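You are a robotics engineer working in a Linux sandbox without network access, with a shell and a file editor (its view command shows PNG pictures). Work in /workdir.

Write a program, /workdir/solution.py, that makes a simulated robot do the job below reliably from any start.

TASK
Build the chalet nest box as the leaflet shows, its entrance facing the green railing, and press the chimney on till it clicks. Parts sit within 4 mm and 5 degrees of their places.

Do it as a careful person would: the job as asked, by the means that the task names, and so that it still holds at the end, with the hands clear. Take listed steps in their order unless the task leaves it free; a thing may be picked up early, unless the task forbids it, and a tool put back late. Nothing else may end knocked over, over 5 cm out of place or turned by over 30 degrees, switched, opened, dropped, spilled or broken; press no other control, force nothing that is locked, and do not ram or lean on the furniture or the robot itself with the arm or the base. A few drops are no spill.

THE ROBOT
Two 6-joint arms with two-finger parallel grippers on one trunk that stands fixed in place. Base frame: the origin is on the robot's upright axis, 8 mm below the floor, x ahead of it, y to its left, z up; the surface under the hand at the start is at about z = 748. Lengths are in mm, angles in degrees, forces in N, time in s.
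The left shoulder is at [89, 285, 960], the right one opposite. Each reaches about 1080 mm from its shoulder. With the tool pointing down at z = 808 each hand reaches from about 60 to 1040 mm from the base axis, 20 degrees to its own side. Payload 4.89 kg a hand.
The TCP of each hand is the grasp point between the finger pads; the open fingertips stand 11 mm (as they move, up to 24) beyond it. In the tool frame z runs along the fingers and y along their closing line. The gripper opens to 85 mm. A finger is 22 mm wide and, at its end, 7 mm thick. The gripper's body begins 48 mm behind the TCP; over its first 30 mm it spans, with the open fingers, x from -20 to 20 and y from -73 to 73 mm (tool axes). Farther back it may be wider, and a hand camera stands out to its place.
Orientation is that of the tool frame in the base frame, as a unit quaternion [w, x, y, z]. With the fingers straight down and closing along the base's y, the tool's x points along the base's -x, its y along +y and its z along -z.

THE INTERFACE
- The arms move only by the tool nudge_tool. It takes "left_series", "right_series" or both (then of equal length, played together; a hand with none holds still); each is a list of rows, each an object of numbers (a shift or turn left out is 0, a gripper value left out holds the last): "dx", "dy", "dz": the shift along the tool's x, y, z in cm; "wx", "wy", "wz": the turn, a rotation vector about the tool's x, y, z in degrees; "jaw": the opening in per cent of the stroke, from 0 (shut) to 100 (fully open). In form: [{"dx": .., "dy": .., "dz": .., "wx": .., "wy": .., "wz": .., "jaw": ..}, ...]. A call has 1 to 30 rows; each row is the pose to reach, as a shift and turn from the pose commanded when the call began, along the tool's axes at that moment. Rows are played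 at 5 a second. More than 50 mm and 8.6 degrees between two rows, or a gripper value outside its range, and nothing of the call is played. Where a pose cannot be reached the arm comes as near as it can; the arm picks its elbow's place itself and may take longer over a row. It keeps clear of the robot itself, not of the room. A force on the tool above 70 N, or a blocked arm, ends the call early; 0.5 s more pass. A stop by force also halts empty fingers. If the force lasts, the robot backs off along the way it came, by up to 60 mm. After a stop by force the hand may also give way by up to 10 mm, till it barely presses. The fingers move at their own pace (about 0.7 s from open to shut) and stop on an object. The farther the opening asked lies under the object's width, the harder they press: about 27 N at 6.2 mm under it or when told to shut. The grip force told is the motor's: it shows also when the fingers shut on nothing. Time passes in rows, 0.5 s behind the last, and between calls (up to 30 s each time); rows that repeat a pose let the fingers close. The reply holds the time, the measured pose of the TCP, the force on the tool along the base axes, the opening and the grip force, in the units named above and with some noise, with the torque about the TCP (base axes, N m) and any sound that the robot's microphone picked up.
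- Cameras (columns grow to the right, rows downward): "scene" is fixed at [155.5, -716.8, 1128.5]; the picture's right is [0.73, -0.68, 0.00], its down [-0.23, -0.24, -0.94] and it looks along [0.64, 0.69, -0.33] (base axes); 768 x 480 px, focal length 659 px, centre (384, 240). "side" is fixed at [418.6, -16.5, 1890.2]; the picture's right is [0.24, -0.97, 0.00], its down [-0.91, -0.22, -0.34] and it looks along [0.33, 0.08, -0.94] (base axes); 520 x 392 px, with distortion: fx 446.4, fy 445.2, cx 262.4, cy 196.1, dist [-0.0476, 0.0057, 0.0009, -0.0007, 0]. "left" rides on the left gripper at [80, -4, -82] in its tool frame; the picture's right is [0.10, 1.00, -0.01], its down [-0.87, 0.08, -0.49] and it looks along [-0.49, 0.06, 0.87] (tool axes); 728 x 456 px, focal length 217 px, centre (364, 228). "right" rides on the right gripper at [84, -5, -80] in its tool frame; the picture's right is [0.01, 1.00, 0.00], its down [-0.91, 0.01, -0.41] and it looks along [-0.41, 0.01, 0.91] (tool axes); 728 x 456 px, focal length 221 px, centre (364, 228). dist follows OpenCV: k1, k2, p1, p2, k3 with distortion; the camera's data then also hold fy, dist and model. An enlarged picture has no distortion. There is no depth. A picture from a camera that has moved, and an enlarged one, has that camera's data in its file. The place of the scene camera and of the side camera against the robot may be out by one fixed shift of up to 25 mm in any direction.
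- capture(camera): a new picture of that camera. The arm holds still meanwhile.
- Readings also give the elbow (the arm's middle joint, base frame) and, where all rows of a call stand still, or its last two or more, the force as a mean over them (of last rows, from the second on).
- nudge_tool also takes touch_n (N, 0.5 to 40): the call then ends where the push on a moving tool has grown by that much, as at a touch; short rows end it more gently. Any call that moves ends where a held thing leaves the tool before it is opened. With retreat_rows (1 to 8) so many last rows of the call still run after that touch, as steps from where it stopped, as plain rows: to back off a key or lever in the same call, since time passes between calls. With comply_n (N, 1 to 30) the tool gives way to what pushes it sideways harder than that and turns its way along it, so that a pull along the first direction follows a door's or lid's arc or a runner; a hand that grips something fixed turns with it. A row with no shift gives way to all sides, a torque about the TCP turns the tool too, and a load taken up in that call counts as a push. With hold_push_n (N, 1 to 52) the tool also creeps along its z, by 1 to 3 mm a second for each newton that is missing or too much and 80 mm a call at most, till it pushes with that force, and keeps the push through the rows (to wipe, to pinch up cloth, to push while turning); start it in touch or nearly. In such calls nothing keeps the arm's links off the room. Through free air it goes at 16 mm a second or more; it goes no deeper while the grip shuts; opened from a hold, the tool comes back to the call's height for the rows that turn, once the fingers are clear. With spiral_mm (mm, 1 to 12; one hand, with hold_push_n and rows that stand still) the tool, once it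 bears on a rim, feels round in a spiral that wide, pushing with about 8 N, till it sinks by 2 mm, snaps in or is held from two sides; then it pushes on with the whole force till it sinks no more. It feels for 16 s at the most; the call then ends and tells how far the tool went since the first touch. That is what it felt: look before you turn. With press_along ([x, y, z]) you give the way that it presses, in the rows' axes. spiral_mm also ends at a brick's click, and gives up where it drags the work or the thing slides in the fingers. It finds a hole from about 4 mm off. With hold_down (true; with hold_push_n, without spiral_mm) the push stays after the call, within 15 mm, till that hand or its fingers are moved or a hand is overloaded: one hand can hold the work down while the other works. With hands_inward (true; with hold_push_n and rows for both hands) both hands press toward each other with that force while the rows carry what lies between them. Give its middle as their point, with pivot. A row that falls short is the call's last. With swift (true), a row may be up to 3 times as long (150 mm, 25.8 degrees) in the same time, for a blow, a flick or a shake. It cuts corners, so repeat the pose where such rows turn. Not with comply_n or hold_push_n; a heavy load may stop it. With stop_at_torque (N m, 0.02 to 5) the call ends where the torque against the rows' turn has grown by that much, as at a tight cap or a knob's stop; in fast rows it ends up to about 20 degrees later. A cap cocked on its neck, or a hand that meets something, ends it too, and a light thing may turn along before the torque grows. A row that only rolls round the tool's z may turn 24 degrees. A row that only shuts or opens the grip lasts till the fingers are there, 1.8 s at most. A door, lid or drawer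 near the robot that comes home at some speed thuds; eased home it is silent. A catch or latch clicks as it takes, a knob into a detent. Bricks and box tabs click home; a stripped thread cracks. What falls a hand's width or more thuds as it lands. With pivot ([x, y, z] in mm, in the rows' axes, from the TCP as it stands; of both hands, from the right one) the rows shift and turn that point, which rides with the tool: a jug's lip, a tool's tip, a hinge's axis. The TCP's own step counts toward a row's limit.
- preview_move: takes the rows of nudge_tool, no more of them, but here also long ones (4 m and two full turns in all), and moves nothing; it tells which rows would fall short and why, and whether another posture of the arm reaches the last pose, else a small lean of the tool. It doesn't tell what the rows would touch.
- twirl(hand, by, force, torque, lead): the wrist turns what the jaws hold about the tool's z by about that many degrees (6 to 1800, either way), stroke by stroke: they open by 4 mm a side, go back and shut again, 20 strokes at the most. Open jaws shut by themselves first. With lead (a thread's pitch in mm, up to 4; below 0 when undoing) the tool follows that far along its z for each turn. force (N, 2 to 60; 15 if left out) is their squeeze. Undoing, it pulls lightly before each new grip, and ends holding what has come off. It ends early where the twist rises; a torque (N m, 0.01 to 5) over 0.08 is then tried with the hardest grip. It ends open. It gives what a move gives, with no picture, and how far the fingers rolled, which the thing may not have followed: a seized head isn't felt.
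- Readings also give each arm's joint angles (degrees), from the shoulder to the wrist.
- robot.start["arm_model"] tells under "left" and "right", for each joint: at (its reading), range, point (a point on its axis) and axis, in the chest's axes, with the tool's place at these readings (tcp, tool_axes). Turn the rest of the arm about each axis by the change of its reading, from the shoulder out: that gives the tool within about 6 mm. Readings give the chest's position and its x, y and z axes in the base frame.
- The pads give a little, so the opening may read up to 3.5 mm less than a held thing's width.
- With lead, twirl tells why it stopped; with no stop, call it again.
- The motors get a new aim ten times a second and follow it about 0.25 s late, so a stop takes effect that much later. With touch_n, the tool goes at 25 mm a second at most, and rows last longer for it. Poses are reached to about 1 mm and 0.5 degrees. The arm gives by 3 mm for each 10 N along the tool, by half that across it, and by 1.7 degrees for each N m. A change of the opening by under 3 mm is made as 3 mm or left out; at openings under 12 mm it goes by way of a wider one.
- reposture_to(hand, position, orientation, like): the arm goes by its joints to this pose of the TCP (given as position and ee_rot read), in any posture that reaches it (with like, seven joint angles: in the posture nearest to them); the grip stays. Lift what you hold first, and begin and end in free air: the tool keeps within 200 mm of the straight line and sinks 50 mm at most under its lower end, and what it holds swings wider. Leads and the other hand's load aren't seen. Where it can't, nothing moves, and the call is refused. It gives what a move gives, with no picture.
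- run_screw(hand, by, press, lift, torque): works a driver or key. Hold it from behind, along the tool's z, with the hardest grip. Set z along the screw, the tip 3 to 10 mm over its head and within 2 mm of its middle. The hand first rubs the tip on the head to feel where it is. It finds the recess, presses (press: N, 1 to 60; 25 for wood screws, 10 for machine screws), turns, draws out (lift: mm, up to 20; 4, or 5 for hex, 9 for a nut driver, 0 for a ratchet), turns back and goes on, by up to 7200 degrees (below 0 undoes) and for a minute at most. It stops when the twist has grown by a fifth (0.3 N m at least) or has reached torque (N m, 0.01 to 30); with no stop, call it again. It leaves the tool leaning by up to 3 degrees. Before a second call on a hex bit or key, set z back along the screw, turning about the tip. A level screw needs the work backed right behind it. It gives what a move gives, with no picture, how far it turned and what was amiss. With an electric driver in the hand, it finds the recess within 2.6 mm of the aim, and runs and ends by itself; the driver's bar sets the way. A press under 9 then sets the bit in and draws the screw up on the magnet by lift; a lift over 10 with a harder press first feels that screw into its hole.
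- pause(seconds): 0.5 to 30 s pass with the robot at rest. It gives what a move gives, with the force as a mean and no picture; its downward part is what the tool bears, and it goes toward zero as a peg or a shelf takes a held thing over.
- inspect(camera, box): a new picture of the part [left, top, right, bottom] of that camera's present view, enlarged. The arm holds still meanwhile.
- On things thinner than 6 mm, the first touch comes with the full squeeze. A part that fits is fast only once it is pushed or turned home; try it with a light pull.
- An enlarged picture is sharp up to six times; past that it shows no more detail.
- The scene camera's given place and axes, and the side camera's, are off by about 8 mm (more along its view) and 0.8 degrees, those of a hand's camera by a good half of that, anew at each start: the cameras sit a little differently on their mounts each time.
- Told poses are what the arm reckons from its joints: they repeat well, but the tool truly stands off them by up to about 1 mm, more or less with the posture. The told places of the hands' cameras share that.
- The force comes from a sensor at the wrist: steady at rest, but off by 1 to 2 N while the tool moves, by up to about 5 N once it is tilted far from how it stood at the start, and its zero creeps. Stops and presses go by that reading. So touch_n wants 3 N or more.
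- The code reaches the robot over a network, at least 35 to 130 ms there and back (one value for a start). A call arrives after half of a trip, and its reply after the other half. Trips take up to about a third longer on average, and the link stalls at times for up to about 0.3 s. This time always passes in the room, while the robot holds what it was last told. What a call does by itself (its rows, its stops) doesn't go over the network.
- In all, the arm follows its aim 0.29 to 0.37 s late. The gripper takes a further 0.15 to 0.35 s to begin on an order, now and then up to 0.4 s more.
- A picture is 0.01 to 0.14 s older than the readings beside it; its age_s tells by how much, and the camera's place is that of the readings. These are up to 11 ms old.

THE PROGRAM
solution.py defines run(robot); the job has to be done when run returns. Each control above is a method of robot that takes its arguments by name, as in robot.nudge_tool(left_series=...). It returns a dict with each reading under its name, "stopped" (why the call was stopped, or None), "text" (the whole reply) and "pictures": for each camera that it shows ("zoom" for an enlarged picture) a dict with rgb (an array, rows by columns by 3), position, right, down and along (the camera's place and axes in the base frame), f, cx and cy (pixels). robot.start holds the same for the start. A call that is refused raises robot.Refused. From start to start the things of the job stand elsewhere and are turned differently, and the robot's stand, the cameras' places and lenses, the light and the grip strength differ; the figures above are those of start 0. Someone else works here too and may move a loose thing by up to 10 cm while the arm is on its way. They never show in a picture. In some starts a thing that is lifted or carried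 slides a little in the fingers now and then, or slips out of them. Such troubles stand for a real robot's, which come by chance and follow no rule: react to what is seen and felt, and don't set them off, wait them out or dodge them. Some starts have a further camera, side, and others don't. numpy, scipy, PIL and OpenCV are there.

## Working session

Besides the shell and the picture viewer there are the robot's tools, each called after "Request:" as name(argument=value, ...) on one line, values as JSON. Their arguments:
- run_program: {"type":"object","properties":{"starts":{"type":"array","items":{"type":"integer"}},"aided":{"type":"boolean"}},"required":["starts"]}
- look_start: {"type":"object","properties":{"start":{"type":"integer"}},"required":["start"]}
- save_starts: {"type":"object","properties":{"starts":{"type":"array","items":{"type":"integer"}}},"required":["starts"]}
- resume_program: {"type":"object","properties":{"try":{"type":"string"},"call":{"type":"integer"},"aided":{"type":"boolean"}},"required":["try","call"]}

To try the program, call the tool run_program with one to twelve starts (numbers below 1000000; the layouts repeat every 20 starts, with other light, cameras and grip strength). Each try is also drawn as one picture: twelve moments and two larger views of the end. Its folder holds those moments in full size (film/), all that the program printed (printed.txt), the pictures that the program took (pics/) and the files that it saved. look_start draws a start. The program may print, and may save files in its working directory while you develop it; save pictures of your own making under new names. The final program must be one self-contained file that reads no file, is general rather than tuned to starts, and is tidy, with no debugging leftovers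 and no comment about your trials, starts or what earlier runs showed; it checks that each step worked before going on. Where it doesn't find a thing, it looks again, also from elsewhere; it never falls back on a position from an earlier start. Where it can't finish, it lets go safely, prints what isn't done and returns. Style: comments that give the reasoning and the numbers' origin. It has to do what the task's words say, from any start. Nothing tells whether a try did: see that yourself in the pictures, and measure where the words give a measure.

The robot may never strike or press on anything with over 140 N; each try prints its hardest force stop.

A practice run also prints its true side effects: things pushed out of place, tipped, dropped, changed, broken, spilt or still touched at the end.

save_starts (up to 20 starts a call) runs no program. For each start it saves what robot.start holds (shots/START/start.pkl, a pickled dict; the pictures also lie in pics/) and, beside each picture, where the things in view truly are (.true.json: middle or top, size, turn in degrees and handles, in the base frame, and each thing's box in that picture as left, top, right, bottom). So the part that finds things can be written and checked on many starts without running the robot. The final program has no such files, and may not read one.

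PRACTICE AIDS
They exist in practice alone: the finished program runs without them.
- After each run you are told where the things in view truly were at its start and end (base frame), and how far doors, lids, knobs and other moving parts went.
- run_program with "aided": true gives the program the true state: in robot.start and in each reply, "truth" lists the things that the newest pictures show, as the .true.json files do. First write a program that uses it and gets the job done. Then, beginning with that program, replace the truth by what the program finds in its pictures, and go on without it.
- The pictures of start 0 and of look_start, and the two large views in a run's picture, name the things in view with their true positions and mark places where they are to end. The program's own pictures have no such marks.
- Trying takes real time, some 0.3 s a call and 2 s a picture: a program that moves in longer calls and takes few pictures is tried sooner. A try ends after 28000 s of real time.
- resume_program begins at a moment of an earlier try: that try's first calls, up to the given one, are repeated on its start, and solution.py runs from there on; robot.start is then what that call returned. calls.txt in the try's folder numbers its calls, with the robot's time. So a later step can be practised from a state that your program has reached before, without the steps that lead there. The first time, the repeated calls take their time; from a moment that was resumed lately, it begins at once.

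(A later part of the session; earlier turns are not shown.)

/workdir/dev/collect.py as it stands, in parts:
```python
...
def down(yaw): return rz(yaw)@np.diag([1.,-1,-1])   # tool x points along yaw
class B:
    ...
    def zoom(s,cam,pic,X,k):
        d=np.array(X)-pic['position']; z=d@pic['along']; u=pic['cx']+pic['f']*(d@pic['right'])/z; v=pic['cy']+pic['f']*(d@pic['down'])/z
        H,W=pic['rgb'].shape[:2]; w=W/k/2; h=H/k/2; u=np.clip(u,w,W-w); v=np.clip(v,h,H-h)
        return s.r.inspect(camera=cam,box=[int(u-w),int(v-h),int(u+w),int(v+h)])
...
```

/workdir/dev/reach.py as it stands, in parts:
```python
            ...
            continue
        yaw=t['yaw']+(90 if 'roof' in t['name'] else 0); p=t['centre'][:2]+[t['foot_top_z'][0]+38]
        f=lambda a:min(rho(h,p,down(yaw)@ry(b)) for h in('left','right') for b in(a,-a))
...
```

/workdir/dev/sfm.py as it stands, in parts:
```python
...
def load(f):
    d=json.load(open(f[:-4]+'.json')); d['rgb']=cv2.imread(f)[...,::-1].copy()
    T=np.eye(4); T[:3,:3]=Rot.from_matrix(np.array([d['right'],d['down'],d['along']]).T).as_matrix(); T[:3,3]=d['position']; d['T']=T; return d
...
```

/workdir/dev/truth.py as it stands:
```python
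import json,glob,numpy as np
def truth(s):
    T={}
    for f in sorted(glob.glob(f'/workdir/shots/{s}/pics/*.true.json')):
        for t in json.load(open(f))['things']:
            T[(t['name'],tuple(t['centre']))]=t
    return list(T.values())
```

View /workdir/v/a.jpg

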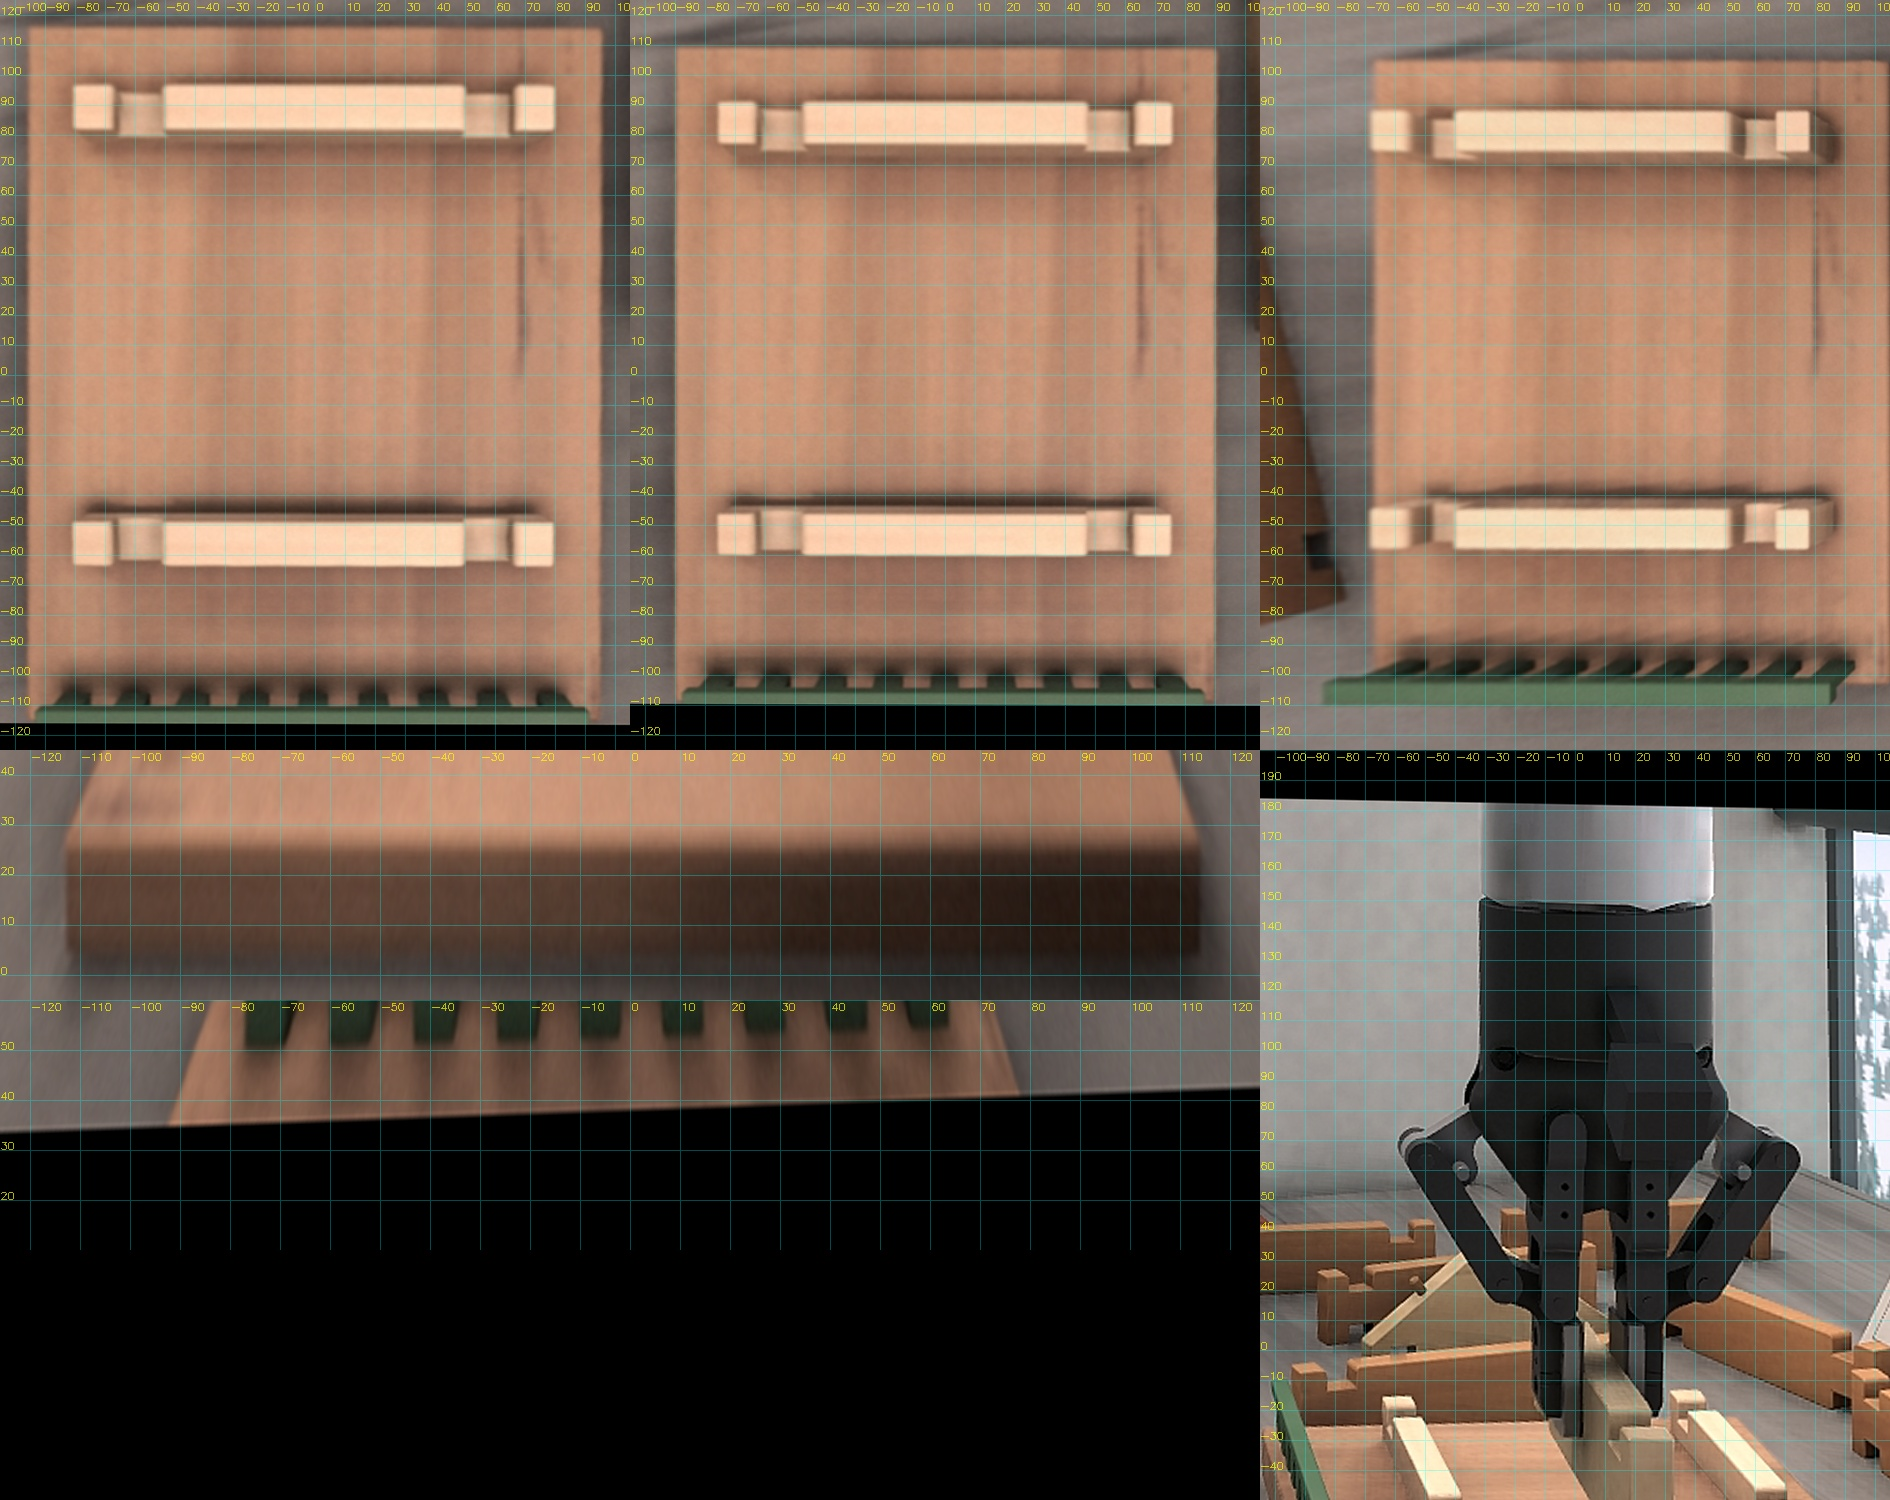

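```bash
cd /workdir; mkdir -p src; cat > src/10_geometry.py <<'E'
import cv2
import numpy as np
from scipy.spatial.transform import Rotation

# ======================================================================================
# Poses: 4 x 4 matrices, lengths in mm, angles in degrees
# ======================================================================================

UP = np.array([0.0, 0.0, 1.0])
HANDS = ("left", "right")
SIDE = {"left": 1, "right": -1}
OTHER = {"left": "right", "right": "left"}


def shift(x=0.0, y=0.0, z=0.0):
    pose = np.eye(4)
    pose[:3, 3] = x, y, z
    return pose


def turn(x=0.0, y=0.0, z=0.0):
    """The turn by a rotation vector."""
    pose = np.eye(4)
    pose[:3, :3] = cv2.Rodrigues(np.radians(np.array([x, y, z], float)))[0]
    return pose


def motion(six):
    return shift(*six[:3]) @ turn(*six[3:6])


def as_six(pose):
    return np.r_[pose[:3, 3], Rotation.from_matrix(pose[:3, :3]).as_rotvec(degrees=True)]


def pose_of(position, rotation):
    pose = shift(*position)
    pose[:3, :3] = rotation.as_matrix()
    return pose


def inverse(pose):
    back = np.eye(4)
    back[:3, :3] = pose[:3, :3].T
    back[:3, 3] = -pose[:3, :3].T @ pose[:3, 3]
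    return back


def apply(pose, points):
    return np.asarray(points, float) @ pose[:3, :3].T + pose[:3, 3]


def turned_about(point, rotation_vector, pose):
    """The pose, turned about a point; both the point and the turn are in the base frame."""
    return shift(*point) @ turn(*rotation_vector) @ shift(*-np.asarray(point)) @ pose


def unit(vectors):
    return vectors / np.maximum(np.linalg.norm(vectors, axis=-1, keepdims=True), 1e-9)


def dot(a, b):
    return np.einsum("...i,...i->...", a, b)


def swing(a, b):
    """The rotation vector that takes direction a to direction b by the shortest way."""
    axis = np.cross(a, b)
    return unit(axis) * np.degrees(np.arctan2(np.linalg.norm(axis), np.dot(a, b)))


def heading(vector):
    return np.degrees(np.arctan2(vector[1], vector[0]))


def wrapped(angle):
    return (angle + 180.0) % 360.0 - 180.0


def lattice(*axes):
    return np.stack(np.meshgrid(*axes, indexing="ij"), -1).reshape(-1, len(axes)).astype(float)


# ======================================================================================
# Shapes: unions of convex prisms, with the edges and faces that a camera can see
# ======================================================================================


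class Prism:
    """A convex outline in (x, z), drawn out along y, with edges rounded by `rounding`."""

    def __init__(self, outline, span, colour=None, rounding=0.0, pose=np.eye(4)):
        outline = np.array(outline, float)
        count = len(outline)
        self.colour, self.rounding = colour, rounding
        near, far = (apply(pose, np.insert(outline, 1, y, axis=1)) for y in span)
        self.corners = np.vstack([near, far])
        self.faces = [np.array([near[i], near[(i + 1) % count], far[(i + 1) % count], far[i]])
                      for i in range(count)] + [near, far]
        planes = []
        for face in self.faces:
            normal = unit(np.cross(face[1] - face[0], face[2] - face[1]))
            normal *= np.sign(normal @ (face[0] - self.corners.mean(0)))
            planes.append(np.r_[normal, -normal @ face[0]])
        self.planes = np.array(planes)
        normals = self.planes[:, :3]
        self.edges = []
        for i in range(count):
            j = (i + 1) % count
            self.edges += [(near[i], near[j], normals[i], normals[-2]),
                           (far[i], far[j], normals[i], normals[-1]),
                           (near[j], far[j], normals[i], normals[j])]


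def block(xs, ys, zs, colour=None, rounding=0.0, pose=np.eye(4)):
    outline = [(xs[0], zs[0]), (xs[1], zs[0]), (xs[1], zs[1]), (xs[0], zs[1])]
    return Prism(outline, ys, colour, rounding, pose)


class Shape:
    """Prisms and flat circles (pose with z out of the face, radius, colour round about)."""

    def __init__(self, prisms, circles=(), visible=True):
        self.prisms = prisms
        most = max(len(prism.planes) for prism in prisms)
        self.planes = np.array([np.resize(prism.planes, (most, 4)) for prism in prisms], np.float32)
        self.corners = np.vstack([prism.corners for prism in prisms])
        self.low, self.high = self.corners.min(0), self.corners.max(0)
        self.middle = (self.low + self.high) / 2
        self.radius = np.linalg.norm(self.high - self.middle)
        if visible:
            self._sample_edges(circles)
            self._sample_faces()

    def _heights(self, points):
        """How far each point lies outside each plane: prisms x faces x points."""
        return self.planes[..., :3] @ np.asarray(points, np.float32).T + self.planes[..., 3:]

    def distance(self, points):
        """A lower bound of the distance to the shape, below 0 inside it."""
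        return self._heights(points).max(1).min(0)

    def blocks(self, eye, points, margin):
        """Whether the shape, grown by the margin, lies between the eye and each point."""
        rays = points - eye
        with np.errstate(divide="ignore", invalid="ignore"):
            a, b = (self.low - margin - eye) / rays, (self.high + margin - eye) / rays
            hit = np.maximum(np.minimum(a, b).max(1), 0) < np.minimum(np.maximum(a, b).min(1), 1)
            if hit.any():
                start, end = self._heights(eye[None]) - margin, self._heights(points[hit]) - margin
                cut = start / (start - end)
                enter = np.where(start >= end, cut, 0).max(1, initial=0)
                leave = np.where(start < end, cut, 1).min(1, initial=1)
                hit[hit] = (enter < leave).any(0)
        return hit

    def _sample_edges(self, circles):
        """Points along the edges, each with its tangent and the normals of its two faces."""
        rows = []
        for prism in self.prisms:
            alike = Shape([p for p in self.prisms if p.colour == prism.colour], visible=False)
            for start, end, first, second in prism.edges:
                length = np.linalg.norm(end - start)
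                if length < 5:
                    continue
                # Short edges are sampled more densely: they alone fix a part along its length.
                count = int(round(1.3 * np.sqrt(length - 3)))
                tangent = (end - start) / length
                points = start + np.outer(1.5 + (np.arange(count) + 0.5) / count * (length - 3), tangent)
                probes = [points + 0.3 * way for way in (first - second, second - first, first + second)]
                free = np.array([self.distance(probe) > 0 for probe in probes])
                seam = np.any([alike.distance(probe) <= 0 for probe in probes], 0)
                for point, open_ in zip(points[~seam], free.T[~seam]):
                    if open_.all():
                        faces, rounding = (first, second, first + second), prism.rounding
                    elif open_[0] != open_[1]:    # where it stands on something of another colour
                        faces, rounding = ((first, first, second) if open_[0] else (second, second, first)), 0
                    else:
                        continue
                    rows.append((point, tangent, *faces, rounding, COLOURS.index(prism.colour)))
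        for pose, radius, colour in circles:
            for angle in np.arange(0, 360, 24):
                spoke = pose @ turn(z=angle)
                rows.append((apply(spoke, [radius, 0, 0]), spoke[:3, 1], spoke[:3, 2], spoke[:3, 2],
                             -spoke[:3, 0], 0, COLOURS.index(colour)))
        (self.edge, self.tangent, self.first, self.second, self.outward, self.rounding,
         self.edge_colour) = map(np.array, zip(*rows))

    def _sample_faces(self):
        """Points on the open faces, clear of their edges, with normal and colour."""
        rows = []
        for prism in self.prisms:
            for face, plane in zip(prism.faces, prism.planes):
                along = unit(face[1] - face[0])
                axes = np.array([along, np.cross(plane[:3], along)])
                flat = (face - face[0]) @ axes.T
                size = np.ptp(flat, axis=0)
                counts = np.maximum(np.sqrt(size) * 0.8 - 0.8, 1).astype(int)
                grid = lattice(*[(np.arange(n) + 0.5) / n for n in counts]) * size + flat.min(0)
                points = face[0] + grid @ axes
                rim = np.sort(points @ prism.planes[:, :3].T + prism.planes[:, 3], 1)[:, -2]
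                for point in points[(rim < -1.9) & (self.distance(points + plane[:3]) > 0.5)]:
                    rows.append((point, plane[:3], COLOURS.index(prism.colour)))
        self.skin, self.skin_normal, self.skin_colour = map(np.array, zip(*rows))

    def contour(self, eye):
        """The edges that face the eye: sample numbers, points, outward ways, which are outlines.

        A rounded edge shows where the line of sight grazes it, or, with both of its faces in
        view, half way round.
        """
        sight = unit(eye - self.edge)
        facing = np.array([dot(self.first, sight), dot(self.second, sight)])
        outward = unit(np.cross(self.tangent, sight))
        outward *= np.where(dot(outward, self.outward) < 0, -1, 1)[:, None]
        both = self.first + self.second
        cosine = dot(self.first, self.second)
        outline = (facing.min(0) < 0.04) | (cosine > 0.999)
        rim = np.where(outline[:, None], outward, unit(both))
        points = self.edge + self.rounding[:, None] * (rim - both / (1 + cosine)[:, None])
        seen = np.flatnonzero((facing.max(0) > 0.08) & (np.abs(dot(self.tangent, sight)) < 0.95))
        seen = seen[~self.blocks(eye, self.edge[seen] + 0.4 * unit(both[seen]), 0.0)]
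        return seen, points[seen], outward[seen], outline[seen]


class Body:
    """A shape at a pose."""

    def __init__(self, kind, shape, pose, margin=0.8):
        self.kind, self.shape, self.pose = kind, shape, pose
        self.margin = margin    # edges that it all but hides are not used either

    def at(self, pose):
        return Body(self.kind, self.shape, pose, self.margin)

    @property
    def middle(self):
        return apply(self.pose, self.shape.middle)

    @property
    def corners(self):
        return apply(self.pose, self.shape.corners)

    def distance(self, points):
        return self.shape.distance(apply(inverse(self.pose), points))

    def hides(self, eye, points):
        back = inverse(self.pose)
        return self.shape.blocks(apply(back, eye), apply(back, points), self.margin)


E
cat > src/20_kit.py <<'E'
# ======================================================================================
# The kit.  Its sizes were measured in rectified close pictures and are given for a kit whose
# long logs are 180 mm long; a kit is larger or smaller as a whole, by a factor that is
# measured at the start.  Each part has x along it, y across it and z up from its foot.
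# ======================================================================================

# Each material's hue as (log red/green, log green/blue), less that of the grey table.
HUES = {"pale": (0.10, 0.28), "orange": (0.42, 0.62), "tan": (0.28, 0.45), "ochre": (0.25, 0.50),
        "red": (0.70, 0.15), "green": (-0.45, 0.15), "stone": (0.0, 0.03), "paper": (0.0, 0.03)}
COLOURS = list(HUES)

DIM = dict(T=7.0, H=40.0, LL=90.0, LS=75.0, NL=69.0, NS=55.0, NW=7.8, ND=10.0, r=1.5,
           deck=24.0, fx0=-100.0, fx1=130.0, fy=95.0, fr=2.0, sill=20.0, rx0=117.0, rx1=125.0, ry=86.0, rz=52.0,
           ge=12.0, gt=59.0, gn=50.0, gr=1.0, hz=27.0, hr=19.0, rl=100.0, rh=31.0, rn=6.0, rr=0.8, tw=5.0, th=45.0,
           bl=100.0, bw=58.0, bt=8.0, br=0.3, al=87.0, a0=-9.0, a1=5.0, ah=22.0, ar=1.5, hy=22.0, hx=69.0, hd=4.2,
           cw=13.0, ch=32.0, kw=15.5, kh=36.0)


def make_kit(scale, D=DIM):
    from types import SimpleNamespace
    d = SimpleNamespace(**D)

    def bar(xs, ys, zs, colour, rounding=0.0, pose=np.eye(4)):
        return block(*(np.array(span) * scale for span in (xs, ys, zs)), colour, rounding, scaled(pose))

    def scaled(pose):
        pose = pose.copy()
        pose[:3, 3] *= scale
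        return pose

    def notched(half, notch, zs, colour, rounding, pose=np.eye(4)):
        spans = [(-half, -notch - d.NW), (-notch + d.NW, notch - d.NW), (notch + d.NW, half)]
        return [bar(span, thick, zs, colour, rounding, pose) for span in spans]

    def log(half, notch, colour):
        webs = [bar((x - d.NW, x + d.NW), thick, (d.ND, d.H - d.ND), colour, 0.3) for x in (-notch, notch)]
        return Shape(notched(half, notch, (0, d.H), colour, d.r) + webs)

    thick = (-d.T, d.T)
    floor = [bar((d.fx0, d.fx1), (-d.fy, d.fy), (2, d.deck), "tan", d.fr),
             bar((d.rx0, d.rx1), (-d.ry, d.ry), (d.rz - 4, d.rz), "green", 0.5)]
    for x in (-d.NL, d.NL):
        sill = shift(x, 0, d.deck) @ turn(z=90)
        floor += notched(d.LS, d.NS, (0, d.sill), "pale", d.r, sill)
        floor += [bar((y - d.NW, y + d.NW), thick, (0, d.sill - d.ND), "pale", 0.3, sill) for y in (-d.NS, d.NS)]
    floor += [bar((119, 123), (y - 4.5, y + 4.5), (d.deck, d.rz - 4), "green") for y in range(-80, 81, 20)]
    gable = notched(d.LS, d.NS, (0, d.ND), "pale", d.gr) + [bar((-d.NW, d.NW), thick, (d.ND, d.gn), "pale", 0.3)]
    for way in (-1, 1):
        outline = np.array([(d.NW, d.ND), (d.LS, d.ND), (d.LS, d.ge), (d.NW, d.gt)]) * [way, 1]
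        gable.append(Prism(outline * scale, np.array(thick) * scale, "pale", d.gr))
    rings = [(scaled(shift(0, way * d.T, d.hz) @ turn(x=-90 * way)), d.hr * scale, "pale") for way in (-1, 1)]
    ridge = notched(d.rl, d.NL, (0, d.rn), "green", d.rr) + [
        bar((-d.rl, d.rl), thick, (d.rn, d.rh), "green", d.rr), bar((-d.tw, d.tw), (-d.tw, d.tw), (d.rh, d.th), "tan", 1.5)]
    board = [bar((-d.bl, d.bl), (-d.bw, d.bw), (0, d.bt), "red", d.br), bar((-d.al, d.al), (d.a0, d.a1), (d.bt, d.ah), "ochre", d.ar)]
    holes = [(scaled(shift(x, d.hy, d.bt)), d.hd * scale, "red") for x in (-d.hx, d.hx)]
    chimney = [bar((-d.cw, d.cw), (-d.cw, d.cw), (0, d.ch), "stone", 0.8), bar((-d.kw, d.kw), (-d.kw, d.kw), (d.ch, d.kh), "red", 0.8)]
    return {"floor": Shape(floor), "long log": log(d.LL, d.NL, "orange"), "short log": log(d.LS, d.NS, "pale"),
            "plain gable": Shape(gable), "entrance gable": Shape(gable, rings), "ridge beam": Shape(ridge),
            "roof board": Shape(board, holes), "chimney": Shape(chimney)}


def fingertip(gap):
    """How far the fingertips stand beyond the TCP: they swing on 57 mm links, 11 to 24 mm."""
    return np.sqrt(57.0 ** 2 - (gap / 2 - 6.0) ** 2) - 33.0


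def gripper_shape(gap):
    """The gripper in the tool frame, as measured in a picture taken along its x."""
    inner, tip = gap / 2, fingertip(gap)
    prisms = [block((-37, 37), (-40, 40), (-200, -85)), block((-20, 20), (-30, 30), (-85, -48))]
    for way in (90, -90):
        finger = [(inner, tip), (inner + 7.5, tip), (inner + 12, tip - 36), (inner, tip - 36)]
        knuckle = [(inner, tip - 36), (inner + 12, tip - 36), (inner + 31, tip - 42), (68 + gap / 17, -68),
                   (60, -85), (min(inner, 6), -85), (min(inner, 6), -70)]
        prisms += [Prism(finger, (-11, 11), pose=turn(z=way)), Prism(knuckle, (-18, 18), pose=turn(z=way))]
    return Shape(prisms, visible=False)


E
cat > src/30_vision.py <<'E'
# ======================================================================================
# Pictures, and the fitting of a shape's edges to the edges in them
# ======================================================================================


def hue_of(rgb):
    """Colour without brightness; the offset keeps the grain of dark pixels down."""
    logs = np.log(np.asarray(rgb, np.float32) + 6.0)
    return np.stack([logs[..., 0] - logs[..., 1], logs[..., 1] - logs[..., 2]], -1)


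class Camera:
    """What is learnt about one camera at this start."""

    def __init__(self):
        self.mount = np.eye(4)    # from the place it is told to have to its true place
        self.grey = {}            # the table's hue, in plain and in enlarged pictures


class Picture:
    def __init__(self, data, camera, enlarged, screens=()):
        self.camera, self.enlarged = camera, enlarged
        self.screens = list(screens)    # the robot's own hands, as they stood
        self.rgb = cv2.GaussianBlur(np.asarray(data["rgb"], np.float32), (0, 0), 0.7)
        self.size = np.array(self.rgb.shape[1::-1])
        self.focal = data["f"]
        self.centre = np.array([data["cx"], data["cy"]]) - 0.5    # pixel 0 spans 0 to 1
        axes = np.array([data["right"], data["down"], data["along"]]).T
        self.told = pose_of(data["position"], Rotation.from_matrix(axes))

    @property
    def pose(self):
        return self.told @ self.camera.mount

    @property
    def eye(self):
        return self.pose[:3, 3]

    def project(self, points):
        local = apply(inverse(self.pose), points)
        depth = np.maximum(local[..., 2], 1.0)
        return self.centre + self.focal * local[..., :2] / depth[..., None], depth

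    def frames(self, points, border=3):
        pixels, depth = self.project(points)
        return (depth > 20) & (pixels > border).all(-1) & (pixels < self.size - 1 - border).all(-1)

    def shows(self, points, others=()):
        seen, eye = self.frames(points), self.eye
        for body in self.screens + list(others):
            if seen.any():
                seen[seen] = ~body.hides(eye, points[seen])
        return seen

    def sample(self, pixels):
        """The colours at a two-dimensional array of pixels."""
        return cv2.remap(self.rgb, pixels.astype(np.float32), None, cv2.INTER_LINEAR,
                         borderMode=cv2.BORDER_REPLICATE)

    def hue(self, rgb):
        return hue_of(rgb) - self.camera.grey[self.enlarged]


def likeness(hue, wanted):
    """0 to 1.  Shade and glare change how strong a hue is far more than which hue it is."""
    strength = np.linalg.norm(wanted, axis=-1)
    way = unit(wanted)
    along = dot(hue, way) - strength
    across = hue[..., 0] * way[..., 1] - hue[..., 1] * way[..., 0]
    spread = np.where(along < 0, 0.04 + 0.3 * strength, 0.06 + 0.6 * strength)
    return np.exp(-0.5 * ((along / spread) ** 4 + (across / (0.07 + 0.25 * strength)) ** 4))


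class Edges:
    """For each visible edge point of a body, the picture's edges on a line across it."""

    # Brightness and two colour differences: shadows change the first alone, so it counts less.
    CHANNELS = np.array([[1 / 3, 1 / 3, 1 / 3], [1.5, -1.5, 0], [0, 1.5, -1.5]], np.float32)

    def __init__(self, picture, body, others, reach, hues):
        shape, rotation = body.shape, body.pose[:3, :3]
        index, points, outward, outline = shape.contour(apply(inverse(body.pose), picture.eye))
        points = apply(body.pose, points)
        seen = picture.shows(points, others)
        self.count = int(seen.sum())
        self.index, self.points, self.outline = index[seen], points[seen], outline[seen]
        if not self.count:
            return
        self.outward = outward[seen] @ rotation.T
        self.pixels = picture.project(self.points)[0]
        along = unit(picture.project(self.points + shape.tangent[self.index] @ rotation.T)[0] - self.pixels)
        step = picture.project(self.points + self.outward)[0] - self.pixels
        step -= along * dot(step, along)[:, None]
        self.per_mm = np.linalg.norm(step, axis=1)
        self.across = unit(step)
        self.half = int(np.clip(reach * np.median(self.per_mm), 3, 90)) + 3
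        line = np.arange(-self.half, self.half + 1)
        pixels = self.pixels[:, None] + line[None, :, None] * self.across[:, None]
        rgb = sum(picture.sample(pixels + side * along[:, None]) for side in (-1.2, 0, 1.2)) / 3
        slope = np.linalg.norm(np.gradient(rgb @ self.CHANNELS.T, axis=1), axis=2)

        # An edge is a peak of the slope, placed between pixels by a parabola.  It counts by its
        # contrast, and by how well the colour just inside it suits the part.
        before, after = np.roll(slope, 1, 1), np.roll(slope, -1, 1)
        contrast = slope / (rgb.mean(2) + 30)
        peak = (slope > before) & (slope >= after) & (np.abs(line) < self.half - 1)
        inside = likeness(picture.hue(np.roll(rgb, 2, 1)), hues[shape.edge_colour[self.index]][:, None])
        self.merit = peak * contrast ** 2 / (contrast ** 2 + 0.04 ** 2) * (0.1 + 0.9 * inside)
        place = line + 0.5 * (after - before) / np.maximum(2 * slope - before - after, 1e-6)
        best = np.argsort(-self.merit, axis=1)[:, :6]
        self.peak_merit = np.take_along_axis(self.merit, best, 1)
        self.peak_offset = np.take_along_axis(place * peak, best, 1) / self.per_mm[:, None]

    def rates(self, frame):
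        """How each edge point moves outward (mm) per mm and degree of a motion in that frame."""
        lever = np.radians(np.cross(self.points - frame[:3, 3], self.outward))
        return np.hstack([self.outward @ frame[:3, :3], lever @ frame[:3, :3]])

    def match(self, expected, tolerance):
        """The offset (mm) of the best edge near each expected offset, and how good it is."""
        spread = np.hypot(tolerance, 0.7 / self.per_mm)[:, None]
        merit = self.peak_merit * np.exp(-0.5 * ((self.peak_offset - np.reshape(expected, (-1, 1))) / spread) ** 2)
        best = merit.argmax(1)[:, None]
        return np.take_along_axis(self.peak_offset, best, 1)[:, 0], np.take_along_axis(merit, best, 1)[:, 0]

    def weights(self, merit):
        """1 / variance.  Where a crease shows depends on the light, so outlines count more."""
        return merit / (np.where(self.outline, 0.4, 0.9) ** 2 + (0.6 / self.per_mm) ** 2)

    def votes(self, offsets, tolerance):
        """The summed merit of the edges near each row of offsets (trials x points, mm)."""
        blur = max(tolerance * np.median(self.per_mm), 0.8)
        soft = cv2.GaussianBlur(self.merit.astype(np.float32), (2 * int(3 * blur) + 1, 1), blur)
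        soft = np.minimum(soft * blur * 2.5, 1) * np.where(self.outline, 1, 0.4)[:, None].astype(np.float32)
        soft[:, [0, -1]] = 0
        column = np.clip(offsets * self.per_mm.astype(np.float32) + self.half + 0.5, 0, 2 * self.half)
        return soft[np.arange(self.count), column.astype(np.int32)].sum(1)


def settle(edges, rates, doubt, start, drift, tolerances):
    """Robust least squares for parameters that move the edges at the given rates.

    `doubt` is each parameter's standard deviation before the pictures, `drift` how far it has
    already been taken from that first guess.
    """
    answer, firmness = np.array(start, float), 1 / np.square(doubt)
    for tolerance in tolerances:
        matrix, pull = np.diag(firmness), -firmness * drift
        for found, rate in zip(edges, rates):
            offset, merit = found.match(rate @ answer, tolerance)
            weighted = rate.T * found.weights(merit)
            matrix, pull = matrix + weighted @ rate, pull + weighted @ offset
        answer = np.linalg.solve(matrix, pull)
    return answer


def best_trial(edges, rates, spans, steps, tolerance):
    """The best parameters on a grid, which a nearby wrong edge cannot trap."""
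    trials = lattice(*[np.arange(-int(span / step), int(span / step) + 1) * step
                       for span, step in zip(spans, steps)]).astype(np.float32)
    score = sum(found.votes(trials @ rate.T.astype(np.float32), tolerance) for found, rate in zip(edges, rates))
    return trials[np.argmax(score * (1 - 0.01 * np.square(trials / spans).sum(1)))]


E
cat > dev/build.sh <<'E'
cd /workdir; cat src/*.py > dev/sol.py
E
cat > dev/data.py <<'E'
import sys; sys.path.insert(0,'/workdir/dev')
import json,glob,os
from sol import *
import sol
from truth import truth
def raw(f):
    d=json.load(open(f[:-4]+'.json')); d['rgb']=cv2.imread(f)[...,::-1].copy(); return d
def true_bodies(T,kit,s):
    B=[]
    for t in T:
        n=t['name']; yaw=t['yaw']+(-90 if n in('nest box floor',) else 90 if n=='roof board' else 0); n=n.replace('nest box ','')
        sh=kit[n]; B.append(Body(n,sh,shift(*t['centre'][:2],t['foot_top_z'][0])@turn(z=yaw)@shift(-sh.middle[0],0,0)))
    return B
def true_scale(T):
    N={'nest box floor':[190,230],'long log':[180],'short log':[150],'ridge beam':[200]}
    return np.mean([t['size'][i]/v for t in {t['name']:t for t in T}.values() if t['name'] in N for i,v in enumerate(N[t['name']])])
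def draw(p,B,k=1,hues=None):
    im=cv2.resize(np.clip(p.rgb[...,::-1],0,255).astype(np.uint8),None,fx=k,fy=k,interpolation=cv2.INTER_CUBIC)
    for b in B:
        i,pts,o,ol=b.shape.contour(apply(inverse(b.pose),p.eye)); pts=apply(b.pose,pts); s=p.shows(pts,[c for c in B if c is not b])
        for uv,l in zip(p.project(pts[s])[0],ol[s]): cv2.circle(im,tuple(((uv+.5)*k*16-8).astype(int).tolist()),12,(255,255,0) if l else (255,0,255),-1,cv2.LINE_AA,4)
    for g in p.screens:
        for pr in g.shape.prisms:
            uv,d=p.project(apply(g.pose,pr.corners))
            if d.min()>5: cv2.polylines(im,[cv2.convexHull((uv*k).astype(np.int32))],True,(0,200,0))
    return im
E
cat > dev/dims.py <<'E'
from data import *
T=truth(0); s=true_scale(T); print(s); D=dict(DIM); kit=make_kit(s,D); B=true_bodies(T,kit,s)
cam=Camera(); cam.mount=motion(np.load('dev/c0.npy'))
P=[Picture(raw(f),cam,True) for f in sorted(glob.glob('runs/003_start0/pics/*zoom.png'))[:-1]]
cam.grey[True]=np.median(hue_of(P[11].rgb).reshape(-1,2),0); H=np.array(list(HUES.values()))
def hit(p,u,v,z):
    r=p.pose[:3,:3]@np.r_[(np.array([u,v])-p.centre)/p.focal,1]; return p.eye+r*(z-p.eye[2])/r[2]
k=728/627.3; c=[hit(P[10],u*k,(v-784)*k,783) for u,v in[(429,913),(513,847),(575,896),(492,953)]]; print(np.round(c))
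B.append(Body('chimney',kit['chimney'],shift(*np.mean(c,0)[:2],748)@turn(z=heading(c[1]-c[0]))))
names=[n for n in D if n not in('LL',)]; nb=len(B); nv=len(P)
tot=np.zeros(6+1+3*nb+len(names)+6*nv)
for it,(reach,tols) in enumerate([(6,[3,2,1.5]),(4,[1.5,1,.7]),(2,[.7,.5,.4]),(2,[.5,.4,.3]),(2,[.3,.3])]):
    kit=make_kit(s,D); alt=[]
    for n in names:
        for e in(1e-3,-1e-3):
            k2=make_kit(s,{**D,n:D[n]+e})
            if all(len(k2[q].edge)==len(kit[q].edge) for q in kit): break
        alt.append((k2,e))
    for b in B: b.shape=kit[b.kind]
    E=[];R=[]
    for v,p in enumerate(P):
        for i,b in enumerate(B):
            e=Edges(p,b,[c for c in B if c is not b],reach,H)
            if e.count<10: continue
            r=np.zeros((e.count,len(tot))); r[:,:6]=-e.rates(p.pose); q=e.rates(b.pose); r[:,6]=q[:,2]; r[:,7+3*i:10+3*i]=q[:,[0,1,5]]
            o=7+3*nb; out=e.outward@b.pose[:3,:3]; sh=b.shape; both=(sh.first+sh.second)[e.index]; cs=dot(sh.first,sh.second)[e.index]
            rr=dot(np.where(e.outline[:,None],out,unit(both))-both/(1+cs)[:,None],out)
            for j,(k2,ee) in enumerate(alt):
                s2=k2[b.kind]; r[:,o+j]=(dot((s2.edge-sh.edge)[e.index],out)+rr*(s2.rounding-sh.rounding)[e.index])/ee
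            o+=len(names); r[:,o+6*v:o+6*v+6]=r[:,:6]
            E.append(e);R.append(r)
    doubt=np.r_[[20]*3,[3]*3,5,[5]*(3*nb),[1.5]*len(names),np.tile([.15]*3+[.02]*3,nv)]
    x=settle(E,R,doubt,tot*0,tot,tols*2); tot+=x
    cam.mount=cam.mount@motion(x[:6])
    for i,b in enumerate(B): b.pose=b.pose@motion([x[7+3*i],x[8+3*i],x[6],0,0,x[9+3*i]])
    for j,n in enumerate(names): D[n]+=x[7+3*nb+j]
    for v,p in enumerate(P): p.told=p.told@motion(x[-6*nv:][6*v:6*v+6])
    m=np.concatenate([e.match(r@x,.3)[1] for e,r in zip(E,R)]); print(it,len(m),m.mean().round(3),as_six(cam.mount).round(2),B[0].pose[2,3].round(2))
print({n:round(float(v),2) for n,v in D.items()}); print(tot[-6*nv:].reshape(-1,6).std(0).round(3)); print(tot[7:7+3*nb].reshape(-1,3).round(1).tolist())
cv2.imwrite('v/a.jpg',np.vstack([np.hstack([draw(P[i],B),draw(P[j],B)]) for i,j in[(3,6),(10,12)]]))
E
sh dev/build.sh; time python3 dev/dims.py
```

```text
0.9820305110602593
[[ 822. -383.  783.]
 [ 803. -408.  783.]
 [ 779. -390.  783.]
 [ 797. -364.  783.]]
0 9297 0.406 [ -5.92   5.13 -11.04  -0.22  -0.6    0.32] 748.16
1 9395 0.409 [ -5.95   5.05 -11.11  -0.23  -0.59   0.32] 748.1
2 9399 0.408 [ -5.98   5.03 -11.15  -0.24  -0.59   0.32] 748.06
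3 9369 0.408 [ -5.98   5.   -11.13  -0.25  -0.59   0.32] 748.05
4 9380 0.409 [ -5.97   4.99 -11.14  -0.25  -0.59   0.32] 748.04
{'T': 7.0, 'H': 39.01, 'LL': 90.0, 'LS': 74.93, 'NL': 68.07, 'NS': 54.99, 'NW': 7.76, 'ND': 10.2, 'r': 0.8, 'deck': 26.68, 'fx0': -99.76, 'fx1': 130.09, 'fy': 94.89, 'fr': 2.77, 'sill': 18.27, 'rx0': 118.81, 'rx1': 125.34, 'ry': 84.32, 'rz': 52.9, 'ge': 12.19, 'gt': 59.31, 'gn': 51.06, 'gr': 0.55, 'hz': 27.32, 'hr': 18.82, 'rl': 99.73, 'rh': 31.44, 'rn': 5.79, 'rr': 0.78, 'tw': 5.2, 'th': 44.11, 'bl': 99.98, 'bw': 58.03, 'bt': 7.54, 'br': 0.39, 'al': 84.86, 'a0': -12.85, 'a1': 0.9, 'ah': 21.18, 'ar': 0.48, 'hy': 21.99, 'hx': 67.99, 'hd': 4.04, 'cw': 14.02, 'ch': 35.59, 'kw': 16.04, 'kh': 36.4}
[0.091 0.071 0.055 0.009 0.009 0.008]
[[-0.3, 0.0, -0.1], [-0.1, 0.0, 0.2], [-0.3, 0.7, -0.1], [0.6, -0.3, -0.3], [-0.5, 0.3, -0.2], [-0.2, 1.1, 0.0], [-0.9, -1.2, -0.4], [0.5, 0.2, -0.6], [0.8, 0.1, 0.3], [0.5, 0.3, 0.6], [0.0, 0.0, 0.0], [-0.2, 0.5, -0.4], [0.4, 0.1, -0.0], [0.6, -0.4, 0.4], [0.0, 0.0, 0.0], [0.4, 0.0, 0.1], [0.1, 0.1, -0.6]]
real	0m23.420s
user	0m24.291s
sys	0m0.112s
```

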